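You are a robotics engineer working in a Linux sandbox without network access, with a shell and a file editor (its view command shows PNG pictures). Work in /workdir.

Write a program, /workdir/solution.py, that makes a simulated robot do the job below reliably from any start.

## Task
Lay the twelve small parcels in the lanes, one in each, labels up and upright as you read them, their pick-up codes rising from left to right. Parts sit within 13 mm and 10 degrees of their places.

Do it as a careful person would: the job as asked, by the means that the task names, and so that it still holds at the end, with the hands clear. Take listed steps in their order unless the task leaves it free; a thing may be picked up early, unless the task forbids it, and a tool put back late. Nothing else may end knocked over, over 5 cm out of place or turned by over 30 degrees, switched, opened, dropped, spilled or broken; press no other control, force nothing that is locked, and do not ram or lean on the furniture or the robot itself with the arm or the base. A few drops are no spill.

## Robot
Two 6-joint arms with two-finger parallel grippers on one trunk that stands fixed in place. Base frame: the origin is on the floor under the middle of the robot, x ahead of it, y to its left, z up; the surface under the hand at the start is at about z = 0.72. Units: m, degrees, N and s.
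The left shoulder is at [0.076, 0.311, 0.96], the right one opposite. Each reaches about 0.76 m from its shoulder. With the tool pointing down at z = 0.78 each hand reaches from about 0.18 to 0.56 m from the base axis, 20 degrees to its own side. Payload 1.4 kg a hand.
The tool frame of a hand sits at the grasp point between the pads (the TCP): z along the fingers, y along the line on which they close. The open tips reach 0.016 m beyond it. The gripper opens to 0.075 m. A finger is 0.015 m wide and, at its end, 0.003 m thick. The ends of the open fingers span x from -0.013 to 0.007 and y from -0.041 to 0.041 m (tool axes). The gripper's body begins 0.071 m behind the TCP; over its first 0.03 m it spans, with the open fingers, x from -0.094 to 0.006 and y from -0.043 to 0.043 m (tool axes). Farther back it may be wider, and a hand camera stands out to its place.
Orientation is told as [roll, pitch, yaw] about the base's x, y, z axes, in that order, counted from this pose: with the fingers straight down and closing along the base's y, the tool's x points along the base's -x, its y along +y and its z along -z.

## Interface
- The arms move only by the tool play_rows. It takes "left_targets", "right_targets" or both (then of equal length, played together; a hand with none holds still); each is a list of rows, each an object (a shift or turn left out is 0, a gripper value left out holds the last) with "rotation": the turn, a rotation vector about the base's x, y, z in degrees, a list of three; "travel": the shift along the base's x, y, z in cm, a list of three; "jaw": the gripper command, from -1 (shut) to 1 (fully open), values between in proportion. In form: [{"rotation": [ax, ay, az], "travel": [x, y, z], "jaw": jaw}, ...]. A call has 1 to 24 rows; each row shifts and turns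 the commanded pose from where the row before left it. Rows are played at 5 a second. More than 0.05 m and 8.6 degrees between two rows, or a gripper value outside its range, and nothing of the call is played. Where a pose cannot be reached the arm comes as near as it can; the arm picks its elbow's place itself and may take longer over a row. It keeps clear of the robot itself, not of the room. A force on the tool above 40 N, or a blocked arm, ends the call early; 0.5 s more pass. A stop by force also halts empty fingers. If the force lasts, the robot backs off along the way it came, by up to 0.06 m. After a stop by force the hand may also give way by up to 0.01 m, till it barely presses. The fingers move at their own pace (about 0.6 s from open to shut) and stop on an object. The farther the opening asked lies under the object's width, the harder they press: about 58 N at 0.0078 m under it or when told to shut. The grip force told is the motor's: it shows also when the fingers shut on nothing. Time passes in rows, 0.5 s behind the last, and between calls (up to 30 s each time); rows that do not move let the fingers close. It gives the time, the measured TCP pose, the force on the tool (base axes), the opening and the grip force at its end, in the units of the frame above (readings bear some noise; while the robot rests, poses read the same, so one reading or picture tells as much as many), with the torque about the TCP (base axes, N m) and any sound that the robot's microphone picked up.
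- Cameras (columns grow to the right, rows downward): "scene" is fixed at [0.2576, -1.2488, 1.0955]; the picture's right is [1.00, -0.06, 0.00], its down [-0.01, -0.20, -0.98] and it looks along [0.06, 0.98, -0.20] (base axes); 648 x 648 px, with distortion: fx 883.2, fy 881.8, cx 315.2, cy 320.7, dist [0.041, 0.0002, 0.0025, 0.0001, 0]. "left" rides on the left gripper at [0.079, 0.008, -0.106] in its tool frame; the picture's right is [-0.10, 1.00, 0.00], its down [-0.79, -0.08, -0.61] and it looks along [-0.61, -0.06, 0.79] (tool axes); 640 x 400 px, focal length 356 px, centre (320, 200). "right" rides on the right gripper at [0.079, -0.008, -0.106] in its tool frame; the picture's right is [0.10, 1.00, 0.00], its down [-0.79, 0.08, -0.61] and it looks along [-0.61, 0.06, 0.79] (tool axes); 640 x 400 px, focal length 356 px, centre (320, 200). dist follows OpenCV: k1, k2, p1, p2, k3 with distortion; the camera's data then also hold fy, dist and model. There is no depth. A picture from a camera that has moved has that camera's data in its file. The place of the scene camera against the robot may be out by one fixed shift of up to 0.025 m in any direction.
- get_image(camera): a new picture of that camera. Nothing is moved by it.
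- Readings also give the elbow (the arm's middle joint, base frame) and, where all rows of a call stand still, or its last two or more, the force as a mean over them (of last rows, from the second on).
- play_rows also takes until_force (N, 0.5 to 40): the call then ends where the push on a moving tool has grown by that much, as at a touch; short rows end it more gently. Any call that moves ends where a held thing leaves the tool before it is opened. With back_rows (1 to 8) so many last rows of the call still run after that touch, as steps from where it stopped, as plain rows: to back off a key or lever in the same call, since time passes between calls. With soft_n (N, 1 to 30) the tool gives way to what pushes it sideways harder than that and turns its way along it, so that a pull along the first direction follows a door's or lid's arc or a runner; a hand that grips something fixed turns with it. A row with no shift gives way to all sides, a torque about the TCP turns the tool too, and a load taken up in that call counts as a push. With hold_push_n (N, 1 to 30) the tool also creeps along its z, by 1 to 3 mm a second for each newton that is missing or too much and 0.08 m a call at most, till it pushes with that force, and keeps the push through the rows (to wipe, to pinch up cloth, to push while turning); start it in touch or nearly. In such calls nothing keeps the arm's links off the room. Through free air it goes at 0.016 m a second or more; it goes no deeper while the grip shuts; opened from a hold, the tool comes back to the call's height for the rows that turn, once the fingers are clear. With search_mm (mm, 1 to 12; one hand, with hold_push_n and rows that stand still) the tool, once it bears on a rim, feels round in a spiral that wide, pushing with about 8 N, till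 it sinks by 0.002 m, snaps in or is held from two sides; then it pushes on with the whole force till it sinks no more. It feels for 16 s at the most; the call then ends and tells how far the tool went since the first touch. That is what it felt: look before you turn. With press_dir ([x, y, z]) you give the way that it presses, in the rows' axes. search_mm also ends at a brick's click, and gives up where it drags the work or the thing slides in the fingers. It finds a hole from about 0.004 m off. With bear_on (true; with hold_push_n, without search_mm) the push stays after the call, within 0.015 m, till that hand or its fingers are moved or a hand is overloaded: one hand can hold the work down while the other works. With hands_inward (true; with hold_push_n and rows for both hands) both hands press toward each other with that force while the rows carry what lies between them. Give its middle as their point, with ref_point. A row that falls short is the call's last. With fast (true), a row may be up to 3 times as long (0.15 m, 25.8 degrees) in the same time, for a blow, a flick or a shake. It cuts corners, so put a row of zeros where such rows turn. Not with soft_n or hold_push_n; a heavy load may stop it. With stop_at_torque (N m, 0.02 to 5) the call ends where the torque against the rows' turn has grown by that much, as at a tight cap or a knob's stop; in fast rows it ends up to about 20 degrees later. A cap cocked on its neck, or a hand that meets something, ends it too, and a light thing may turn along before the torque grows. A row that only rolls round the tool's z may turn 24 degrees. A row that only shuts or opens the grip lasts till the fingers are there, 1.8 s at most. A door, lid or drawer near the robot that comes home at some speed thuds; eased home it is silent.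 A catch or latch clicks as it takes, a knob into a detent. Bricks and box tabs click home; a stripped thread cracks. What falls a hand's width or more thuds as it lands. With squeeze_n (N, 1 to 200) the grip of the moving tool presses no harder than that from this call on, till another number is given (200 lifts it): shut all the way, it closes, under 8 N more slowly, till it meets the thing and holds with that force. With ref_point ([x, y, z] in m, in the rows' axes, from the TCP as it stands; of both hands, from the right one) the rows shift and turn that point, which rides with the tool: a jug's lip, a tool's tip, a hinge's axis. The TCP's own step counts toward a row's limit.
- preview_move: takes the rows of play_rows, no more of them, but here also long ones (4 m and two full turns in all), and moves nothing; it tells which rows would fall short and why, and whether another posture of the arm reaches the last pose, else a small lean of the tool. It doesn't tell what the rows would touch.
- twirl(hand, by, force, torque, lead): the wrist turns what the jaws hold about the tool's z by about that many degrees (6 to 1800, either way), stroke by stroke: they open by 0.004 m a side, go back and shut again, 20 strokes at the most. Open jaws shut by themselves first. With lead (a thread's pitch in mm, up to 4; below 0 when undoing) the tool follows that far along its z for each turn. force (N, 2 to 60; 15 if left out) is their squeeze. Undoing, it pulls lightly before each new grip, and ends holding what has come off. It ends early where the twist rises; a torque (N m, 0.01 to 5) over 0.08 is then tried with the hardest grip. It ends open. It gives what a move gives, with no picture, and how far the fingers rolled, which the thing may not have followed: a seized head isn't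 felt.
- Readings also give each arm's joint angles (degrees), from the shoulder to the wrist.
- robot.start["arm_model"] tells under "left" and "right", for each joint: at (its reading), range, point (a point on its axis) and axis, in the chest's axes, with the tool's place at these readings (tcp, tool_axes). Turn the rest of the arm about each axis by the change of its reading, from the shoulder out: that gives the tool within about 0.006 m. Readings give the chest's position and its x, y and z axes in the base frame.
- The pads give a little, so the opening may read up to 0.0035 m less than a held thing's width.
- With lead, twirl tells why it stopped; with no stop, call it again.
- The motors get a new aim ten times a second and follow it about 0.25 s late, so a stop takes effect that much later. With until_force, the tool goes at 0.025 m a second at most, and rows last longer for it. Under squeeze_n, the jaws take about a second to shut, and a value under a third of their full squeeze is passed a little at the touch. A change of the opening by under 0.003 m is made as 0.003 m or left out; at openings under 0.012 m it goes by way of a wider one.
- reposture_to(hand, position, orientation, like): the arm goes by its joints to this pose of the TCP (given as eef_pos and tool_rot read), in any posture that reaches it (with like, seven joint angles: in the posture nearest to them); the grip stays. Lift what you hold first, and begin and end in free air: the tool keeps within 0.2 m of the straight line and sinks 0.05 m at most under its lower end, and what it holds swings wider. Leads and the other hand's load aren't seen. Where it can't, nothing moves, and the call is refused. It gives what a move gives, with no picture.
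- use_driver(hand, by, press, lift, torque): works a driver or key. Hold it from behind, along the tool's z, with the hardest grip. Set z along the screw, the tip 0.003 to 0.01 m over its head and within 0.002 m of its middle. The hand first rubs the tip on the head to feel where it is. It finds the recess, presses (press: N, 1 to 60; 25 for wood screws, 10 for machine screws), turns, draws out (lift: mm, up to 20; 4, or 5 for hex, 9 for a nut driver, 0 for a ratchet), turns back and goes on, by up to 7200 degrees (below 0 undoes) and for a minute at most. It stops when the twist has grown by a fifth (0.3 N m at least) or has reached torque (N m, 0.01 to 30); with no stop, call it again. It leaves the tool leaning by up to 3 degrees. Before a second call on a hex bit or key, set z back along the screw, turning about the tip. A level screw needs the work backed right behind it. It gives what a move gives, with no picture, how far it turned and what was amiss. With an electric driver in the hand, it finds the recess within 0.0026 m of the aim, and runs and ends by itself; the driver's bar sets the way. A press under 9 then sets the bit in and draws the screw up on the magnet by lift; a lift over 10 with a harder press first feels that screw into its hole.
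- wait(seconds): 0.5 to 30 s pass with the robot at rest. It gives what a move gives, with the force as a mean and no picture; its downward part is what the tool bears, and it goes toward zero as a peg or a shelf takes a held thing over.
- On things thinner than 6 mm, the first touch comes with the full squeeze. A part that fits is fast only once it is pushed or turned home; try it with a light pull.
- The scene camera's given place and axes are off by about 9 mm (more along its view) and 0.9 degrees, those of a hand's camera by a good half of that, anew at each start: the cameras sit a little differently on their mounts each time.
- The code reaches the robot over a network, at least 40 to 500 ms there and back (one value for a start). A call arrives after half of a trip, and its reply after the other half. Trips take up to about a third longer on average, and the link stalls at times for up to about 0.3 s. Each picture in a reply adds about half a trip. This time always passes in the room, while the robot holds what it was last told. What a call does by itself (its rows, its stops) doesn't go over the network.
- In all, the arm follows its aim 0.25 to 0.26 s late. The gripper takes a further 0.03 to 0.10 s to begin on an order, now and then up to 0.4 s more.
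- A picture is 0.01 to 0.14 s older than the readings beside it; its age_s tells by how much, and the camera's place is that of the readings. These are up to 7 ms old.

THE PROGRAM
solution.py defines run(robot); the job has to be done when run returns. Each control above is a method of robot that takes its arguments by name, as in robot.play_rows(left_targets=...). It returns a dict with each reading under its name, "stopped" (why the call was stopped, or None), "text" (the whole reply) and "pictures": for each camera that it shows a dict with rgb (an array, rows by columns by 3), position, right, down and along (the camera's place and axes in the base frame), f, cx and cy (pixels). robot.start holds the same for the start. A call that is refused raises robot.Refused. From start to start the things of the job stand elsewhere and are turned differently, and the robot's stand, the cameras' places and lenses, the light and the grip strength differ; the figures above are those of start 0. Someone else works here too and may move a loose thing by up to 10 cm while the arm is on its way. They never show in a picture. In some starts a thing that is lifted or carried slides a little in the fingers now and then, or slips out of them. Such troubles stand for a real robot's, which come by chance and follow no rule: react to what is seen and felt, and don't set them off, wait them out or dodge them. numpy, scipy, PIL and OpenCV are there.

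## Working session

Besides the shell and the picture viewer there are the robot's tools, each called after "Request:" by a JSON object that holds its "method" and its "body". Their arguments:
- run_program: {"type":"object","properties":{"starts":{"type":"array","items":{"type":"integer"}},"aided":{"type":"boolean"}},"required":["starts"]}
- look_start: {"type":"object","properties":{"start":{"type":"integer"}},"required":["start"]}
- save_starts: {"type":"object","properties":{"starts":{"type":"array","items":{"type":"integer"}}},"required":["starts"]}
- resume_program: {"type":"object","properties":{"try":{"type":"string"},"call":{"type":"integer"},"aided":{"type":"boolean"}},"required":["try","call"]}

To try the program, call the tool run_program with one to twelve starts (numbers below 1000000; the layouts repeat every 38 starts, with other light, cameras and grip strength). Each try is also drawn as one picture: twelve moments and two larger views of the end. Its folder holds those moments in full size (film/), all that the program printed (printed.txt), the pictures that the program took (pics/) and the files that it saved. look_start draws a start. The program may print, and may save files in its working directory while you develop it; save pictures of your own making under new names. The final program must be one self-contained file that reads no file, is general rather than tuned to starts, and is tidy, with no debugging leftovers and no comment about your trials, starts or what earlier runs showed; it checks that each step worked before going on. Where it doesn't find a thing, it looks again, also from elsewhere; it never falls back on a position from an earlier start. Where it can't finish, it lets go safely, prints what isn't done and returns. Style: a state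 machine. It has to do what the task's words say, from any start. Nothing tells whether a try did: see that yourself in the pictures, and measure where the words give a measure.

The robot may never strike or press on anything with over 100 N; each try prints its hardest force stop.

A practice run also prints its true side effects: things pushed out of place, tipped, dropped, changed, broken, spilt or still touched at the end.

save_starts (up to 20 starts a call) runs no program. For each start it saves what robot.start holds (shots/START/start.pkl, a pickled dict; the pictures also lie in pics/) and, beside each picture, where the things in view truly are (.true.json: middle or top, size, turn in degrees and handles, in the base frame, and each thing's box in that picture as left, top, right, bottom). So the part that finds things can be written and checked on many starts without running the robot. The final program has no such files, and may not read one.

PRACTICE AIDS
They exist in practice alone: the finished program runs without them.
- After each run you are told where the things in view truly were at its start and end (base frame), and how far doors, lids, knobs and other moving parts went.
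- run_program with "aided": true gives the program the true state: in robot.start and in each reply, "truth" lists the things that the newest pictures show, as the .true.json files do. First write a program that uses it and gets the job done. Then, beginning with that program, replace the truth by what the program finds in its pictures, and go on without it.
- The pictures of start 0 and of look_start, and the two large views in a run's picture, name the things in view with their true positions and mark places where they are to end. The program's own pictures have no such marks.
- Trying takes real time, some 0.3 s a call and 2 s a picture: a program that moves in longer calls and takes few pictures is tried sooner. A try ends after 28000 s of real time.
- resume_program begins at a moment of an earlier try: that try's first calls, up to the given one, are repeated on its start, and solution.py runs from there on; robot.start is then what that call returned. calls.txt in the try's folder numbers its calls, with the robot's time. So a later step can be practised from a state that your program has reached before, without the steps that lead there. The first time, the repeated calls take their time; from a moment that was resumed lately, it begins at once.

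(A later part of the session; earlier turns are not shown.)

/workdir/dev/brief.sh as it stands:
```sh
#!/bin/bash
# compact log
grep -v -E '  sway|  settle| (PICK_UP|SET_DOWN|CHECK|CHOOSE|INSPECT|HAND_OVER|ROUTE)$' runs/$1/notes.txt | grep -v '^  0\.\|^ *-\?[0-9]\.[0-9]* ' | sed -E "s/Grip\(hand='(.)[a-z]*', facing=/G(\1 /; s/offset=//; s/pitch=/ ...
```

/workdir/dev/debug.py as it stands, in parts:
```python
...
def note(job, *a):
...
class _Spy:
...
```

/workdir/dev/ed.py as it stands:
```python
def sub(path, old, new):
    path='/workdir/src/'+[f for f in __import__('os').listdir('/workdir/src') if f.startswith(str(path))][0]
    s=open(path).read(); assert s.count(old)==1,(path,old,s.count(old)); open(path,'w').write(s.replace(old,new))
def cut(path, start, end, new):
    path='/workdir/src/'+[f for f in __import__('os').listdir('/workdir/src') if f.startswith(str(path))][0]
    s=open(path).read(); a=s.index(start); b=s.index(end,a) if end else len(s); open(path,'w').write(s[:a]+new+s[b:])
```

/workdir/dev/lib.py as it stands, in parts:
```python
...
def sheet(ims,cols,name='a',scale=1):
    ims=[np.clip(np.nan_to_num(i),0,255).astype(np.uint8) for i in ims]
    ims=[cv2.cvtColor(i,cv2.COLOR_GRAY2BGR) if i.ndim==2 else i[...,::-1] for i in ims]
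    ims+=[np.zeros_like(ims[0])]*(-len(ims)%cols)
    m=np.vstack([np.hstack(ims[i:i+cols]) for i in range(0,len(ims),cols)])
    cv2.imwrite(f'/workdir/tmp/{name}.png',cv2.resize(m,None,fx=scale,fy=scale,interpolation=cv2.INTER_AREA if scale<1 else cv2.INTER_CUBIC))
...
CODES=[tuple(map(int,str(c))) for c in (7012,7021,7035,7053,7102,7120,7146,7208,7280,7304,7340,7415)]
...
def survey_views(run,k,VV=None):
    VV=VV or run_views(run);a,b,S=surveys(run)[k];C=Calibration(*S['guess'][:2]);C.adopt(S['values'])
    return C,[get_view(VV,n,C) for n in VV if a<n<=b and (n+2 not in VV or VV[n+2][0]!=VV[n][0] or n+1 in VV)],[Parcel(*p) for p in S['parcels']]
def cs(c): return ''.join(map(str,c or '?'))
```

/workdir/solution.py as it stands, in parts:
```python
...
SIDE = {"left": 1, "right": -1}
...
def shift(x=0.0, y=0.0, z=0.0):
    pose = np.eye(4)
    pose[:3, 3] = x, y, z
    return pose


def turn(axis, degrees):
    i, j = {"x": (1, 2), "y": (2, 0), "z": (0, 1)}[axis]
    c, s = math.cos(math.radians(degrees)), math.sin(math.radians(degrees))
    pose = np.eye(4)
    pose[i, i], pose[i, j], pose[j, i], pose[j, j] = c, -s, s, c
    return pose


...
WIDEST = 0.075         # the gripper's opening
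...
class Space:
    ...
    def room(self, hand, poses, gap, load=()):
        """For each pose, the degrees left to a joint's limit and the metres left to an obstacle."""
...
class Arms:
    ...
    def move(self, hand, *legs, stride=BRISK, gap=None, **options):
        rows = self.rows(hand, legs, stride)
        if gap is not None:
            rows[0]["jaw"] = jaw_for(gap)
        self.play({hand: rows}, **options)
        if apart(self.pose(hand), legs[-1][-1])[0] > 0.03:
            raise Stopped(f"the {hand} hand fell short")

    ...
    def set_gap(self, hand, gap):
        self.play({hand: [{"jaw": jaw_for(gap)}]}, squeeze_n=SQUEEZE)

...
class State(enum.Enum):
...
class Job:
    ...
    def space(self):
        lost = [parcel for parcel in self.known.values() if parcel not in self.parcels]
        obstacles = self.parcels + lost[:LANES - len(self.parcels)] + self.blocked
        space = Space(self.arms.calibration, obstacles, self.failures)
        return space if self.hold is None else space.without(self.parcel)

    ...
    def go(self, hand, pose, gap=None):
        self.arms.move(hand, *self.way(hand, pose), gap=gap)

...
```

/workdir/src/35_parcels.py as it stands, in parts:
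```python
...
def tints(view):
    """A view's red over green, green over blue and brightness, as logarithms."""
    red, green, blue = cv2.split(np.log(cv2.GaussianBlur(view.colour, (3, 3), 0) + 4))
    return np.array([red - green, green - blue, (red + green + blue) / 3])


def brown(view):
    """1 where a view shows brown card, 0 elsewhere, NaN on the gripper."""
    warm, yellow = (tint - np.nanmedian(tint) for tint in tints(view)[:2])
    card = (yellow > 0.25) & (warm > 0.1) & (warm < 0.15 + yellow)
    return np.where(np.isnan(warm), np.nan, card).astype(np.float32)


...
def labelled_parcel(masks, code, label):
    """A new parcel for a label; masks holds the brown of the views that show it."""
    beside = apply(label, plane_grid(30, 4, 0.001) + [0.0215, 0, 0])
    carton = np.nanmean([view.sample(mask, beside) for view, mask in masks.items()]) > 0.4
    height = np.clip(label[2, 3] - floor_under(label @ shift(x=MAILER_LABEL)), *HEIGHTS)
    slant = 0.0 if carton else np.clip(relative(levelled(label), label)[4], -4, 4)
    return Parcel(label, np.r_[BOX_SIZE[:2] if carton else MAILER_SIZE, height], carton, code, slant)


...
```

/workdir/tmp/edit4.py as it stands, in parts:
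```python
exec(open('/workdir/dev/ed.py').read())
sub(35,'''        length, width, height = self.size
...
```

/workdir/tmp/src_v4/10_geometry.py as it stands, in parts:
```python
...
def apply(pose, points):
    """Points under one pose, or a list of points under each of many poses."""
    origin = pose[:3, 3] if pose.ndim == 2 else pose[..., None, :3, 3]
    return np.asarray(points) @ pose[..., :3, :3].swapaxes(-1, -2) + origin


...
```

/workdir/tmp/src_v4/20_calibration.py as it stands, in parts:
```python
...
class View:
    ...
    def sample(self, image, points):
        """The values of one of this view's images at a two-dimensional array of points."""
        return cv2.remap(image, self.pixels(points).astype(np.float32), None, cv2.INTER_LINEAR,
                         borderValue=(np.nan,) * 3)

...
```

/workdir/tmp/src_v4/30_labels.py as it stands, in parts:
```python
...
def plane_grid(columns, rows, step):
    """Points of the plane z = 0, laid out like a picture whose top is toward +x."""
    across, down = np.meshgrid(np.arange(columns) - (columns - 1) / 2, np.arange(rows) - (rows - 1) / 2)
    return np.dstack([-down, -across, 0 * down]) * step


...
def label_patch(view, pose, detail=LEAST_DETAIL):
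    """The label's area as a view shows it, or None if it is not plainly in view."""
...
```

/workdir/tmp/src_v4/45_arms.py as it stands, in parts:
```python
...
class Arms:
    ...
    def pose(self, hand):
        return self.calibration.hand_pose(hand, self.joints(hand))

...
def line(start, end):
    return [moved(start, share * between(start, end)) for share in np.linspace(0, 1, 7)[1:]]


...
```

View /workdir/runs/015_start23/film.png

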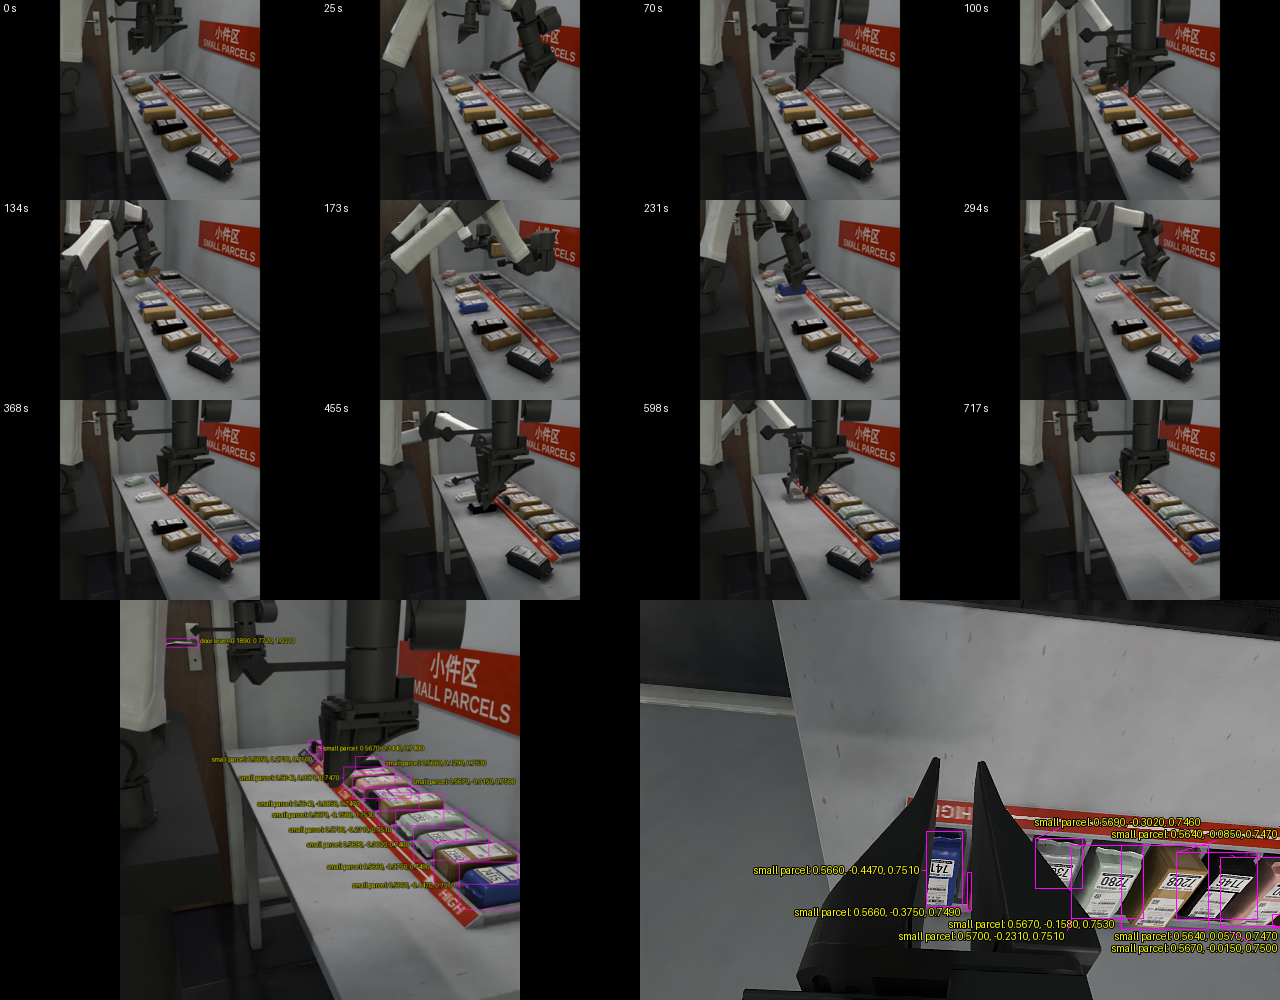

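```bash
cd /workdir && cat > dev/t_brown.py <<'EOF'
exec(open('/workdir/dev/lib.py').read())
import os
cv2.setNumThreads(1)
rows=[];ims=[]
for run in sorted(r for r in os.listdir('/workdir/runs') if r[:3] in ('012','013','014','015')):
    C,V,P=survey_views(run,0);line=[]
    T={v:tints(v) for v in V}
    for v in V: T[v]=T[v]-np.nanmedian(T[v],axis=(1,2),keepdims=True)
    M={v:brown(v) for v in V}
    for p in sorted([p for p in P if p.code],key=lambda p:p.code):
        lab=p.pose@p.label;vs=[v for v in V if label_patch(v,lab) is not None]
        beside = apply(lab, plane_grid(30, 4, 0.001) + [0.0215, 0, 0])
        sh=np.nanmean([v.sample(M[v],beside) for v in vs])
        t=[np.nanmedian([v.sample(np.ascontiguousarray(T[v][k]),beside) for v in vs]) for k in range(3)]
        rows.append((run,p.code,p.carton,sh,*t))
        if p.code in (CODES[1],CODES[10]): line.append('%s %d %.2f (%.2f %.2f %.2f)'%(cs(p.code),p.carton,sh,*t))
        if p.code==CODES[10] and run in('015_start16','015_start17','015_start23','015_start13'):
            for v in vs[:4]: ims.append(v.sample(v.colour,apply(lab,plane_grid(140,280,.0005)+[.03,0,0])))
    print(run,' | '.join(line),flush=True)
for c in CODES:
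    a=np.array([r[3:] for r in rows if r[1]==c])
    if len(a): print(cs(c),a.min(0),a.max(0))
sheet(ims,8,'a',1.3)
EOF
python dev/t_brown.py
```

```text
012_start1 7021 1 1.00 (0.22 0.46 0.06) | 7340 1 0.53 (0.15 0.26 0.09)
012_start2 7021 1 1.00 (0.24 0.44 0.09) | 7340 1 0.75 (0.20 0.33 -0.09)
012_start3 7021 1 1.00 (0.24 0.44 0.02) | 7340 1 0.49 (0.16 0.24 0.13)
012_start35 7021 1 1.00 (0.21 0.43 -0.10) | 7340 1 0.79 (0.17 0.30 0.07)
013_start10 7021 1 1.00 (0.23 0.46 0.07) | 7340 1 0.46 (0.16 0.24 0.21)
013_start11 7021 1 1.00 (0.24 0.45 0.04) | 7340 1 0.90 (0.21 0.39 -0.36)
013_start12 7021 1 1.00 (0.22 0.46 0.00) | 7340 1 0.80 (0.19 0.36 -0.07)
013_start13 7021 1 1.00 (0.24 0.44 0.13) | 7340 1 1.00 (0.22 0.39 -0.24)
013_start14 7021 1 1.00 (0.24 0.45 0.04) | 7340 1 0.81 (0.20 0.34 -0.01)
013_start16 7021 1 1.00 (0.21 0.44 0.10) | 7340 0 0.38 (0.14 0.23 0.22)
013_start17 7021 1 1.00 (0.22 0.45 0.10) | 7340 0 0.28 (0.13 0.18 0.34)
013_start18 7021 1 1.00 (0.22 0.44 0.04) | 7340 1 1.00 (0.21 0.39 -0.10)
013_start23 7021 1 1.00 (0.24 0.45 0.04) | 7340 1 0.75 (0.20 0.36 -0.19)
013_start35 7021 1 1.00 (0.21 0.43 -0.13) | 7340 1 0.82 (0.17 0.30 0.08)
013_start5 7021 1 1.00 (0.23 0.44 0.07) | 7340 1 0.44 (0.13 0.19 0.17)
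013_start8 7021 1 1.00 (0.22 0.42 0.02) | 7340 1 1.00 (0.20 0.36 -0.21)
014_start18 7021 1 1.00 (0.22 0.44 0.05) | 7340 1 1.00 (0.21 0.39 -0.10)
014_start25 7021 1 1.00 (0.22 0.45 0.10) | 7340 1 0.88 (0.21 0.40 -0.33)
015_start13 7021 1 1.00 (0.23 0.43 0.13) | 7340 1 1.00 (0.22 0.39 -0.23)
015_start16 7021 1 1.00 (0.21 0.44 0.10) | 7340 0 0.38 (0.14 0.23 0.21)
015_start17 7021 1 1.00 (0.22 0.45 0.10) | 7340 0 0.28 (0.13 0.19 0.32)
015_start23 7021 1 1.00 (0.24 0.45 0.05) | 7340 1 0.75 (0.20 0.36 -0.19)
015_start27 7021 1 1.00 (0.23 0.44 0.08) | 7340 1 1.00 (0.20 0.37 -0.22)
015_start29 7021 1 1.00 (0.22 0.42 0.08) | 7340 1 0.57 (0.17 0.28 0.22)
015_start30 7021 1 1.00 (0.24 0.43 0.07) | 7340 1 0.67 (0.20 0.34 -0.17)
015_start31 7021 1 1.00 (0.21 0.42 0.06) | 7340 1 1.00 (0.21 0.39 -0.32)
015_start34 7021 1 1.00 (0.22 0.43 0.09) | 7340 1 0.80 (0.19 0.35 0.05)
015_start36 7021 1 1.00 (0.22 0.45 0.09) | 7340 1 0.67 (0.20 0.37 -0.25)
015_start37 7021 1 1.00 (0.24 0.45 0.06) | 7340 1 0.97 (0.20 0.36 -0.04)
015_start8 7021 1 1.00 (0.22 0.42 0.03) | 7340 1 1.00 (0.20 0.36 -0.20)
7012 [ 0.   -0.05 -0.01  0.39] [0.   0.03 0.02 0.71]
7021 [ 1.    0.21  0.42 -0.13] [1.   0.24 0.46 0.13]
7035 [ 0.   -0.06 -0.01  0.55] [0.   0.03 0.03 0.82]
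7053 [ 0.   -0.    0.01  0.25] [0.   0.02 0.03 0.46]
7120 [0.   0.02 0.01 0.17] [0.   0.09 0.04 0.36]
7146 [0.   0.01 0.01 0.02] [0.   0.03 0.04 0.57]
7280 [ 0.   -0.    0.01  0.24] [0.   0.02 0.03 0.58]
7304 [ 0.   -0.01  0.01  0.44] [0.   0.04 0.03 0.65]
7340 [ 0.28  0.13  0.18 -0.36] [1.   0.22 0.4  0.34]
7415 [ 0.   -0.03 -0.01  0.5 ] [0.   0.02 0.03 0.69]
```

View /workdir/tmp/a.png

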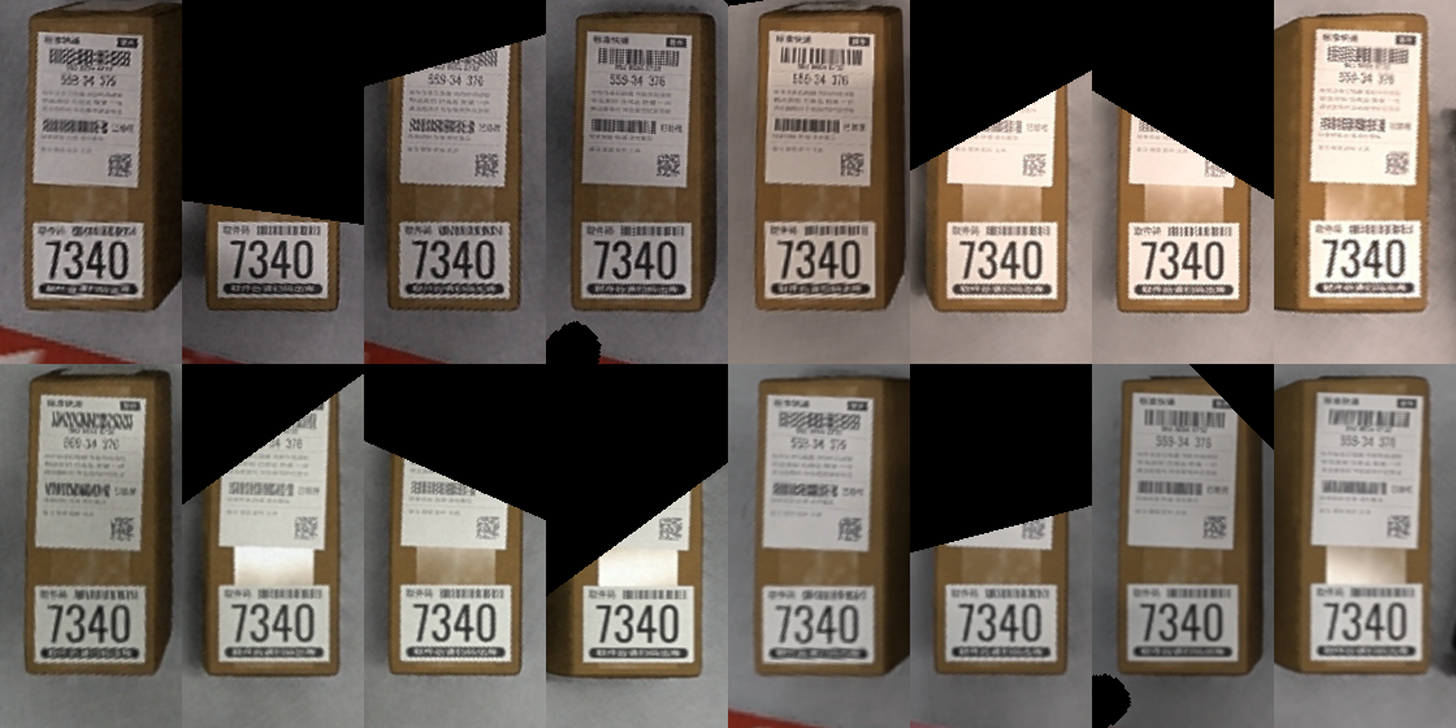

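```bash
cd /workdir && cat > tmp/e.py <<'EOF'
exec(open('/workdir/dev/ed.py').read())
sub(35,'''    beside = apply(label, plane_grid(30, 4, 0.001) + [0.0215, 0, 0])
    carton = np.nanmean([view.sample(mask, beside) for view, mask in masks.items()]) > 0.4
''','''    beside_tape = apply(label, plane_grid(2, 1, 0.037) + plane_grid(1, 5, 0.001) + [0.0215, 0, 0])
    carton = np.nanmean([view.sample(mask, beside_tape) for view, mask in masks.items()]) > 0.3
''')
EOF
python tmp/e.py; sed -i 's/plane_grid(30, 4, 0.001) + \[0.0215/plane_grid(2, 1, 0.037) + plane_grid(1, 5, 0.001) + [0.0215/' dev/t_brown.py; python dev/t_brown.py | tail -10
```

```text
7012 [ 0.   -0.01 -0.01 -1.54] [ 0.01  0.04  0.02 -0.06]
7021 [ 1.    0.24  0.49 -0.31] [ 1.    0.28  0.54 -0.  ]
7035 [ 0.   -0.06  0.01  0.55] [0.   0.03 0.04 0.81]
7053 [ 0.   -0.04 -0.05 -1.13] [0.   0.02 0.03 0.19]
7120 [0.   0.18 0.03 0.06] [0.   0.27 0.05 0.28]
7146 [ 0.   -0.01  0.   -0.93] [0.   0.05 0.04 0.09]
7280 [ 0.   -0.05  0.04  0.08] [ 0.   -0.01  0.07  0.51]
7304 [ 0.   -0.01 -0.01  0.21] [0.   0.02 0.02 0.44]
7340 [ 1.    0.25  0.47 -0.54] [ 1.    0.27  0.53 -0.1 ]
7415 [ 0.   -0.12 -0.36 -0.05] [ 0.   -0.02 -0.18  0.24]
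```

```bash
cd /workdir && bash dev/brief.sh 015_start13 | grep -v '^ 7[0-9][0-9][0-9]c\? n=.* tilt 0 ' | grep -v ' calibration' | cut -c1-150 | head -330
```

```text
 0 0 0.0 ORIENT
 3 3 2.0 SURVEY
 47 187 52.7 unlabelled True [(([-196.6, 210.5, 15.3]), array([112.7, 51. , 30.7]), array([80.1, 91. ])), (array([-196.8, 211. , 16. ]), array([112.3,
 47 190 52.7 unlabelled True [(([-178.1, -108.8, 21.4]), array([117.2, 47.9, 42.8]), array([96.6, 91.8])), (array([-178.1, -108.9, 21.7]), array([117.
 57 226 92.8 unlabelled True [(([-196.7, 210.8, 15.5]), array([112.4, 50.8, 31. ]), array([83.9, 91.1])), (array([-196.8, 210.9, 15.7]), array([112.3,
 57 227 92.8 unlabelled True [(([-177.9, -108.6, 21.3]), array([117. , 48.2, 42.7]), array([92.8, 88.8])), (array([-178.1, -108.7, 21.7]), array([116.
 57 227 92.8 parcels 12 
 ?c n=0 [-196.7 210.8 15.5] yaw -0.9 tilt 180 [112.4 50.8 31. ]
 ?c n=0 [-177.9 -108.6 21.3] yaw 172.7 tilt 180 [117. 48.2 42.7]
 57 228 92.8 move None [-0.197 0.211 0.016] -1 G(l 0, 0.025, -10) False
 59 235 103.0 box [94.9 99.9] [-0.2 -0.2 -0. 0. -0. 0.1]
 62 240 108.7 shut [ 1.1 -0.4 -1.5 -0.1 0. 0. ] 0.0517 24.9
 66 258 121.1 read [((0.91), 7102, ([-30.9, -5.5, -2.4, 0.5, 0.4, 0.5]))]
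 66 258 121.1 grasp [ 6.5 4.3 -2.3 0.7 -0.4 1.4] -0.0252
 70 269 129.7 taken [ 1. -0.1 -0.4 -0. -0. -0.4] 0.0515 0.0517
 74 281 139.6 onward 4.8995 [-0.225 -0.48 0. ] -15.0
 76 290 144.5 held [ 0.1 0. -1.3 0.3 2. 0. ] 0.0515
 78 295 149.0 down [-0.6 -0.9 -0.6 -0. 0.2 0.2] [0.1, 0.4, 0.5]
 81 299 152.1 label [-0.7 -0.6 -1.7 0.6 1.8 0.3]
 81 300 152.1 move None [-0.178 -0.109 0.021] 173 G(r 180, 0.025, -10) False
 83 306 157.8 box [93.4 99.7] [-0.3 1.6 -0. 0. -0. 0.1]
 86 310 163.4 shut [-1.9 0.6 -2.5 -0.4 0.2 -0.1] 0.0498 26.4
 91 327 177.1 read [((0.92), 7208, ([ 38. , -1.6, -4.9, -0.2, -0.4, -179.4]))]
 91 327 177.1 grasp [ 4.5 -7.8 1.2 0.4 1.5 -0.8] -0.025
 94 337 184.3 taken [ 1. -0.8 -0.2 -0.2 0.1 -0.1] 0.0498 0.0498
 98 350 194.4 onward 1.9533 [-0.225 -0.12 0. ] 0.0
 100 358 199.7 held [-0. 0.3 0.7 0.1 -0.1 -0.3] 0.0498
 102 364 204.2 down [-0.7 -0.2 -0.5 -0. 0.2 -0.1] [0.0, 0.7, 0.2]
 105 368 207.2 label [-0.4 0.7 0.6 0.1 0.2 -0.4]
 105 369 207.2 move 7208 [-0.225 -0.12 0.021] 0 G(r 0, 0.0, -34) (([-0.004, -0.108, 0.012]), 0)
 108 379 218.4 label [ 1.6 1.7 -1.9 -0.3 0.7 0.1]
 111 384 224.2 shut [-0.2 1.1 0.3 -0.1 -0.2 -0.2] 0.0498 24.8
 ! 113 stopped in row 7 (right hand): the held thing left the tool; the commanded pose is now the measured one ['stopped in row 7 (right hand): the he
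 113 389 228.5 STOP stopped in row 7 (right hand): the held thing left the tool; the commanded pose is now the measured one
 113 389 228.5 RECOVER
 114 391 232.3 SURVEY
 158 463 281.1 parcels 12 
 7208c n=4 [-106.5 -108.8 31.4] yaw -1.1 tilt 11 [117. 50.8 42. ]
 158 464 281.1 move 7208 [-0.107 -0.109 0.031] -1 G(r 0, -0.025, -26) (([-0.004, -0.108, 0.012]), 0)
 160 474 297.4 label [ 1.2 0.5 -0.8 -0.4 0.4 0.3]
 163 477 303.3 shut [-1. 0.4 -1.1 -0.1 0.4 0.7] 0.0498 24.8
 166 483 308.1 held [ 0.9 0.7 -0.5 0.2 -0.1 -0.6] 0.0498
 168 487 312.5 down [-0.1 -0.4 -0.3 -0.1 0.2 0.1] [-1.6, -0.7, -0.7]
 171 491 315.6 label [-0.1 -0.2 0.7 -0.1 0.2 -0.5]
 171 493 315.6 move 7415 [-0.176 -0.005 0.019] 10 G(r 0, 0.0, -26) (([-0.004, -0.396, 0.012]), 0)
 173 499 320.8 label [ 3.1 0.4 -0.3 -0.6 -0.3 0.2]
 176 504 326.7 shut [ 1.5 0.1 -1. -0.2 0. -0.1] 0.0537 24.5
 179 511 332.7 held [ 1.8 0.1 -0.2 -0.5 -0.1 0.2] 0.0537
 181 515 337.1 down [-0.4 -0. 0.5 0.1 -0.1 -0.1] [-1.3, -0.6, -0.8]
 184 519 340.1 label [ 1. 0.5 -0.5 -0.1 -0.2 -0. ]
 184 520 340.1 move 7146 [-0.001 0.322 0.027] -3 G(l 0, -0.025, -42) (([-0.004, -0.036, 0.012]), 0)
 187 528 349.5 label [-0.5 -0.8 -0.2 1.6 0.1 -0.1]
 190 533 355.3 shut [-0.6 -0.8 0.7 -0.1 0.4 0.1] 0.051 23.8
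 193 540 361.1 held False 0.051
 195 545 365.5 down [ 1.1 0.4 0.4 -0.2 -0.3 0. ] [-2.7, 2.6, 0.8]
 198 548 368.6 label [ 1.3 -0.7 1.7 1.8 -0.3 0.1]
 198 550 368.6 move 7304 [-0.001 0.036 0.026] 0 G(r 0, -0.025, -42) (([-0.004, -0.252, 0.012]), 0)
 201 562 381.0 label [-1.3 0.2 1.1 -0.4 -0.8 0. ]
 204 565 386.9 shut [ 0.3 1.3 0.4 0. -0.2 0.3] 0.051 23.1
 207 572 392.1 held False 0.051
 209 576 396.4 down [-0.3 -0.2 -0.9 -0.2 0.2 0.2] [-0.7, -0.4, -0.5]
 212 581 399.4 label [ 0.2 -2.1 -1.6 -0.3 -0.6 0.1]
 212 583 399.4 move 7120 [-0.173 0.43 0.018] -142 G(l 180, 0.0, 0) (([-0.165, 0.432, 0. ]), -60)
 215 590 408.4 label [-1. -0.6 -0.2 -0.3 -0.2 -0. ]
 218 594 414.3 shut [-1.1 1.1 -1.6 0.2 0.3 0. ] 0.0536 22.4
 221 602 419.9 held [ 0.2 -0.1 0.1 0.1 -0. 0.2] 0.0536
 224 609 425.7 down [ 0.4 0.4 1.2 -0.1 0.1 -0. ] [0.1, -0.2, -0.8]
 227 612 428.8 label [-0.1 0.2 0.5 -0.4 0.3 0.4]
 227 616 428.8 move 7120 [-0.165 0.432 0.018] -60 G(l 0, 0.0, -42) (([-0.004, 0.036, 0.012]), 0)
 230 623 438.5 label [ 0.6 -0. 0.6 -0.2 1.8 -0. ]
 233 628 444.4 shut [ 2.6 -0.5 -0.3 0.1 -0.2 0. ] 0.0534 24.4
 236 637 450.6 held False 0.053
 238 641 454.9 down [-0.7 -0.7 0.2 -0.1 0.2 0.1] [-0.6, 0.5, 0.4]
 241 644 458.0 label [ 0.4 -0.9 0.2 0.2 1.1 -0.1]
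 241 647 458.0 move 7340 [-0.186 -0.307 0.017] -165 G(r 180, 0.0, 0) (([-0.145, -0.096, 0. ]), 105)
 244 656 468.2 label [-3.5 -0.6 -0.7 -0.5 -0. 0.3]
 247 660 474.1 shut [ 1.2 0.9 -1.2 0. -0. 0.2] 0.0517 26.8
 250 669 480.3 held [-0.7 0.3 -0.5 -0.4 -0.1 -0.1] 0.0517
 252 673 484.8 down [-0.4 0.4 0.2 0.3 0.2 0.1] [-0.4, -0.4, 0.5]
 255 677 487.8 label [ 1.1 1.7 0.8 -0. 0.3 0. ]
 255 678 487.8 move 7340 [-0.147 -0.095 0.017] 105 G(r 0, 0.0, -26) (([-0.004, -0.324, 0.012]), 0)
 258 686 497.2 label [ 0.4 -0.8 0.6 0.9 -0. 0.2]
 261 690 503.1 shut [-0.3 0.2 -1. -0.1 -0.2 -0.2] 0.0517 24.8
 ! 262 stopped in row 7 (right hand): the held thing left the tool; the commanded pose is now the measured one ['stopped in row 7 (right hand): the he
 262 693 505.6 STOP stopped in row 7 (right hand): the held thing left the tool; the commanded pose is now the measured one
 262 693 505.6 RECOVER
 263 696 509.7 SURVEY
 307 779 558.3 parcels 12 
 307 780 558.3 move 7340 [-0.15 -0.097 0.017] 105 G(r 0, 0.0, -26) (([-0.004, -0.324, 0.012]), 0)
 309 796 578.6 label [ 1.7 -2.3 0.3 0.8 0. 0.4]
 312 801 584.7 shut [-0.3 -0.7 -0.3 -0. 0.1 0.1] 0.0517 24.9
 ! 313 stopped in row 5 (right hand): the held thing left the tool; the commanded pose is now the measured one ['stopped in row 5 (right hand): the he
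 313 803 587.6 STOP stopped in row 5 (right hand): the held thing left the tool; the commanded pose is now the measured one
 313 803 587.6 RECOVER
 314 806 591.8 SURVEY
 360 885 642.3 parcels 12 
 360 887 642.3 move 7340 [-0.158 -0.098 0.017] 105 G(r 0, 0.0, -26) (([-0.004, -0.324, 0.012]), 0)
 362 899 662.3 label [ 2.5 -2.3 0. 0.8 -0. 0.5]
 366 904 669.6 shut [ 0.1 -1.4 -1.3 0.2 -0.1 0.1] 0.0517 25.3
 369 912 675.9 held [-0.9 0.2 -0.1 0.3 -0.1 -0.1] 0.0517
 372 919 681.4 down [ 2. 1.2 1.8 0.1 -0.4 0.1] [3.5, -1.7, -0.7]
 375 923 684.6 label [ 0.2 0.1 -0.5 0.6 0.4 -0. ]
 375 928 684.6 move 7102 [-0.228 -0.482 0.015] -15 G(r 0, 0.0, 0) (([-0.145, -0.096, 0. ]), -75)
 377 933 691.2 label [1.8 1. 0.1 0.7 1. 0.3]
 380 938 697.1 shut [ 0.8 0.7 -0.7 0.2 0.3 0.1] 0.0513 23.7
 383 948 703.4 held [ 0.9 0.1 -0.1 0. 0.2 0. ] 0.0513
 385 953 707.9 down [-0.1 0.5 1.2 0.1 -0.2 0.1] [-0.3, 0.3, 0.1]
 388 957 710.9 label [-0.2 -0.7 1.1 0.1 -0.1 0.3]
 388 959 710.9 move 7102 [-0.146 -0.096 0.015] -75 G(l 0, 0.0, -34) (([-0.004, 0.108, 0.012]), 0)
 391 971 722.7 label [ 1.9 -4. 1.3 -0.4 -0.4 -0.3]
 394 976 728.8 shut [ 0.9 0.1 -0.3 0.1 0.3 0.2] 0.0515 24.4
 ! 396 stopped in row 4 (left hand): the held thing left the tool; the commanded pose is now the measured one ['stopped in row 4 (left hand): the held
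 396 980 733.6 STOP stopped in row 4 (left hand): the held thing left the tool; the commanded pose is now the measured one
 396 980 733.6 RECOVER
 397 983 738.0 SURVEY
 443 1054 787.9 parcels 12 
 443 1056 787.9 move 7102 [-0.136 -0.064 0.015] -75 G(l 0, -0.025, -26) (([-0.004, 0.108, 0.012]), 0)
 447 1073 810.4 label [ 0.7 -1.2 0.7 -0.3 -0.1 -0. ]
 450 1077 816.4 shut [-0.8 -1.2 -2.4 -0.1 -0.1 -0.3] 0.0515 24.6
 453 1085 821.9 held [ 0.2 0.1 0.1 -0.5 -0.1 0.4] 0.0517
 ! 454 stopped in row 7 (left hand): the held thing left the tool; the commanded pose is now the measured one ['stopped in row 7 (left hand): the held
 454 1088 825.5 STOP stopped in row 7 (left hand): the held thing left the tool; the commanded pose is now the measured one
 454 1088 825.5 RECOVER
 456 1092 831.9 SURVEY
 500 1162 881.1 parcels 12 
 500 1165 881.1 move 7021 [ 0.001 -0.179 0.029] 0 G(r 0, 0.0, -26) (([-0.165, 0.024, 0. ]), 0)
 502 1178 901.8 label [-0.1 0.5 1.6 0.3 -0.1 0.3]
 506 1183 909.0 shut [-3.7 0.5 -3.6 0.2 0.3 0.3] 0.0496 24.8
 ! 507 stopped in row 6 (right hand): the held thing left the tool; the commanded pose is now the measured one ['stopped in row 6 (right hand): the he
 507 1186 912.1 STOP stopped in row 6 (right hand): the held thing left the tool; the commanded pose is now the measured one
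 507 1186 912.1 RECOVER
 508 1189 916.2 SURVEY
 552 1267 965.5 parcels 12 
 552 1269 965.5 move 7035 [-0.196 0.133 0.013] 178 G(l 180, 0.0, 0) (([-0.185, 0.144, 0. ]), 60)
 554 1280 983.9 label [-0.2 -1.5 3. -0.9 -0.3 0.6]
 557 1283 989.8 shut [-0.2 0.7 -0.9 0. -0. 0.1] 0.0547 24.6
 560 1290 996.2 held [-0.1 -0.9 1.7 -0.6 0.3 -0.4] 0.0547
 563 1295 1002.0 down [-0.5 1.1 0.6 0.3 0.4 -0.1] [0.4, 0.8, -0.1]
 566 1298 1005.3 label [-0.7 0.4 1.5 -0.5 0.3 -1. ]
 566 1299 1005.3 move 7035 [-0.185 0.143 0.014] 59 G(l 0, 0.0, -26) (([-0.004, 0.252, 0.012]), 0)
 569 1305 1014.7 label [ 2.8 -0.3 1.3 -0.5 2.9 -0.1]
 572 1309 1020.9 shut [ 0.2 0.7 -2.5 -0.1 0.1 -0.4] 0.0551 23.8
 ! 574 stopped in row 5 (left hand): the held thing left the tool; the commanded pose is now the measured one ['stopped in row 5 (left hand): the held
 574 1312 1025.1 STOP stopped in row 5 (left hand): the held thing left the tool; the commanded pose is now the measured one
 574 1312 1025.1 RECOVER
 575 1314 1028.6 SURVEY
 619 1375 1076.9 parcels 12 
 619 1377 1076.9 move 7035 [-0.176 0.198 0.014] 84 G(l 0, -0.025, -18) (([-0.004, 0.252, 0.012]), 0)
 621 1387 1097.0 label [ 2.1 0.4 0.7 -0.6 1.6 -0.3]
 624 1391 1102.9 shut [-0.2 1.3 -2.8 0.4 -0.1 -0.5] 0.0544 22.3
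 627 1397 1109.0 held [ 0.8 -0.8 0.4 -0.9 0.7 0.4] 0.0544
 629 1401 1113.2 down [ 1.5 0.6 1.5 -0.3 -0.2 -0.1] [0.0, -0.3, 0.2]
 632 1404 1116.2 label [ 2.2 -0.3 0.8 -1. 1.5 0.3]
 632 1407 1116.2 move 7021 [-0.002 -0.177 0.03 ] -1 G(r 0, 0.0, -26) (([-0.165, 0.072, 0. ]), 0)
 635 1414 1127.1 label [-0.4 1. 0.6 0.2 -0.1 0.2]
 639 1419 1134.4 shut [-0.6 0.9 -0.8 0. 0.1 -0.1] 0.0496 25.0
 642 1426 1139.2 held [ 1.4 0.2 1.1 0. -0.1 0. ] 0.0496
 646 1433 1146.3 down [ 1.4 0.7 5.5 -0.1 -0.1 0.3] [-1.0, 0.0, 2.4]
 649 1436 1149.3 label [ 1.8 1.4 1.7 0.1 -0.2 0.7]
 649 1437 1149.3 move 7021 [-0.163 0.074 0.018] 1 G(l 0, 0.0, -26) (([-0.004, 0.324, 0.012]), 0)
 652 1444 1159.6 label [-1.2 -1.3 0.2 0.6 0.3 -0.2]
 656 1448 1166.8 shut [1.3 0.5 0.2 0. 0.2 0. ] 0.0496 25.3
 ! 657 stopped in row 7 (left hand): the held thing left the tool; the commanded pose is now the measured one ['stopped in row 7 (left hand): the held
 657 1451 1170.2 STOP stopped in row 7 (left hand): the held thing left the tool; the commanded pose is now the measured one
 657 1451 1170.2 RECOVER
 658 1454 1173.9 SURVEY
 702 1521 1222.6 parcels 12 
 702 1522 1222.6 move 7021 [-0.163 0.076 0.018] 4 G(l 0, 0.0, -26) (([-0.004, 0.324, 0.012]), 0)
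 704 1534 1239.2 label [0.6 1.9 0.5 0.5 0.1 0.4]
 707 1538 1245.3 shut [ 1. 0.1 0.4 -0.1 -0.1 -0.2] 0.0496 25.0
 710 1545 1250.3 held [ 0.7 0.1 0.4 0.4 -0.3 0.2] 0.0496
 712 1548 1254.6 down [-0.8 0.5 -0.7 -0. 0.3 -0.1] [-1.1, 0.1, -0.3]
 715 1552 1258.0 label [ 0.8 0.2 0.8 0.3 -0.2 0.1]
 715 1555 1258.0 move 7280 [-0.197 0.295 0.018] -8 G(l 0, 0.0, 0) (([-0.165, 0.12 , 0. ]), 60)
 717 1559 1264.2 label [ 1.5 -0.2 0.5 -0.5 -0.5 0.1]
 720 1563 1270.3 shut [ 0.7 0.2 -0.5 0.1 -0.2 0. ] 0.0546 25.5
 723 1569 1276.0 held [ 0.3 0. 0.3 -0.2 -0.1 0.1] 0.0546
 725 1574 1280.4 down [-0.5 -0.5 0.8 -0.1 -0. -0. ] [-0.4, 0.5, -1.0]
 728 1577 1283.5 label [ 0. 1. 0.1 -0.6 -0.1 -0.5]
 728 1579 1283.5 move 7280 [-0.166 0.12 0.018] 59 G(r 0, 0.0, -26) (([-0.004, -0.18 , 0.012]), 0)
 731 1586 1295.3 label [-0. 0.7 1.1 -0.5 0.3 0.2]
 734 1591 1301.5 shut [-2. 0.8 -1.7 0.3 0.5 0.2] 0.0546 23.0
 737 1600 1306.7 held [-0.1 -0. 0.5 -0.5 -0.1 -0. ] 0.0546
 740 1607 1312.2 down [-0.1 -0.6 1. 0.1 0.1 0.1] [-0.2, -0.6, -0.9]
 743 1611 1315.4 label [-1.2 -0.8 -0.2 -0.7 0. -0.1]
 743 1614 1315.4 move 7012 [-0.187 -0.216 0.016] -3 G(r 0, 0.0, 0) (([-0.165, -0.12 , 0. ]), -60)
 745 1620 1322.1 label [ 2.4 0.6 0.2 -1.1 0.1 -0. ]
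 748 1626 1328.2 shut [ 0.8 -0. 1. -0.1 -0. -0.2] 0.0517 25.4
 751 1634 1333.2 held [ 0.9 -0.1 -0.2 -0.6 -0.2 0.3] 0.0517
 753 1640 1337.9 down [-1.7 0.9 -0.4 -0.1 0.4 -0. ] [1.2, 0.8, -0.5]
 756 1643 1340.9 label [-0.6 -2.2 -0. -1.4 -0.2 -0.1]
 756 1644 1340.9 move 7012 [-0.167 -0.121 0.016] -60 G(l 0, 0.0, -26) (([-0.004, 0.396, 0.012]), 0)
 759 1655 1352.2 label [-0.1 -4.3 0.8 -1.6 -0.3 -0.3]
 764 1662 1360.9 shut [-3.9 -0.6 -3.7 -0.1 0.3 -0.1] 0.0517 25.1
 767 1671 1367.7 held [-0.3 -0. 1. -1.4 -0.4 0.4] 0.0517
 769 1675 1372.0 down [-1.9 -0.4 -0.9 -0. 0.5 0.1] [-0.6, -1.0, -0.7]
 772 1678 1375.3 label [-1.9 -0.8 0.5 -1.3 -0.1 0.3]
 772 1681 1375.3 move 7053 [-0.163 -0.412 0.02 ] 166 G(r 180, 0.0, 0) (([-0.165, -0.12 , 0. ]), -60)
 775 1687 1385.5 label [-1.3 -1.5 -0.3 0.4 -0.2 0.1]
 778 1691 1391.5 shut [ 1.6 0.8 -1.6 0. 0.1 -0. ] 0.0517 25.3
 781 1698 1398.3 held [-2.2 -0. -0.3 0.4 0.2 -0.1] 0.0517
 784 1704 1404.1 down [-0.1 0.2 -0.1 0. 0. 0.1] [-0.1, 0.9, 0.8]
 787 1707 1407.2 label [-2.5 -1.1 1.3 0. 0.3 -0.1]
 787 1708 1407.2 move 7053 [-0.167 -0.118 0.02 ] -60 G(l 0, 0.0, -26) (([-0.004, 0.18 , 0.012]), 0)
 792 1719 1420.5 label [ 0.3 -5.3 0.8 -0.6 2. -0.3]
 795 1723 1426.5 shut [ 0.8 -0.5 0.1 0.2 -0. 0.1] 0.0517 25.8
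 798 1729 1432.1 held [ 1.7 -0.1 1.3 -0.5 0.9 -0.1] 0.0517
 800 1733 1436.4 down [-0.9 0.8 -0.1 0.2 0.1 0.1] [-1.0, 0.2, -1.8]
 803 1736 1439.9 label [ 1.4 1.5 0.8 -0.3 1.1 -0.9]
 803 1736 1439.9 SURVEY
 847 1798 1492.0 parcels 12 
```

```bash
cd /workdir && cat > dev/mischief.py <<'EOF'

# FAULT INJECTION (practice only)
class Clumsy(Job):
    drops = 0
    def set_down(self):
        if not hasattr(self, 'rng'):
            self.rng = np.random.default_rng(int(abs(self.arms.calibration.values[1]) * 1e7) + SEED)
        rng, hand = self.rng, self.grip.hand
        if self.drops >= DROPS or self.parcel.code is None or rng.random() > 0.35:
            return super().set_down()
        for _ in range(300):
            roll = rng.choice([0, 1], p=[PLAIN, 1 - PLAIN]) * rng.uniform(50, 120) * -SIDE[hand]
            pose = shift(rng.uniform(-0.2, 0.0), rng.uniform(-0.42, 0.42), rng.uniform(0.115, 0.16)) @ turn("z", rng.uniform(-70, 70)) @ turn("x", roll) @ turn("y", self.grip.pitch)
            turning, clearance = self.space().room(hand, pose[None], WIDEST)
            if turning[0] > 4 and clearance[0] > 0.02 and SIDE[hand] * (pose[1, 3] - self.arms.calibration.base[1, 3]) > -0.1: break
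        else:
            return super().set_down()
        self.drops += 1
        self.go(hand, pose)
        self.arms.set_gap(hand, WIDEST)
        if roll: self.arms.move(hand, line(pose, shift(z=0.03) @ pose @ shift(z=0.06)))
        note(self, 'MISCHIEF', self.parcel.code, pose[:3, 3] * 1e3, roll)
        self.aim = None
        return State.RECOVER
def run(robot):
    Clumsy(_Spy(robot)).run()
EOF
cat > dev/build.py <<'EOF'
import glob,sys,re
src='\n\n'.join(open(f).read().strip('\n')+'\n' for f in sorted(glob.glob('/workdir/src/[0-9]*.py')))
if 'final' in sys.argv:
    src=re.sub(r'(?m)^ *note\(.*\n','',src)
else: src+=open('/workdir/dev/debug.py').read()
if 'mischief' in sys.argv:
    src+='\nSEED, DROPS, PLAIN = %s\n'%sys.argv[-1]+open('/workdir/dev/mischief.py').read()
open('/workdir/solution.py','w').write(src);compile(src,'s','exec');print(len(src.split('\n')),'lines')
EOF
python dev/build.py mischief 1,4,0.4
```

```text
2024 lines
```

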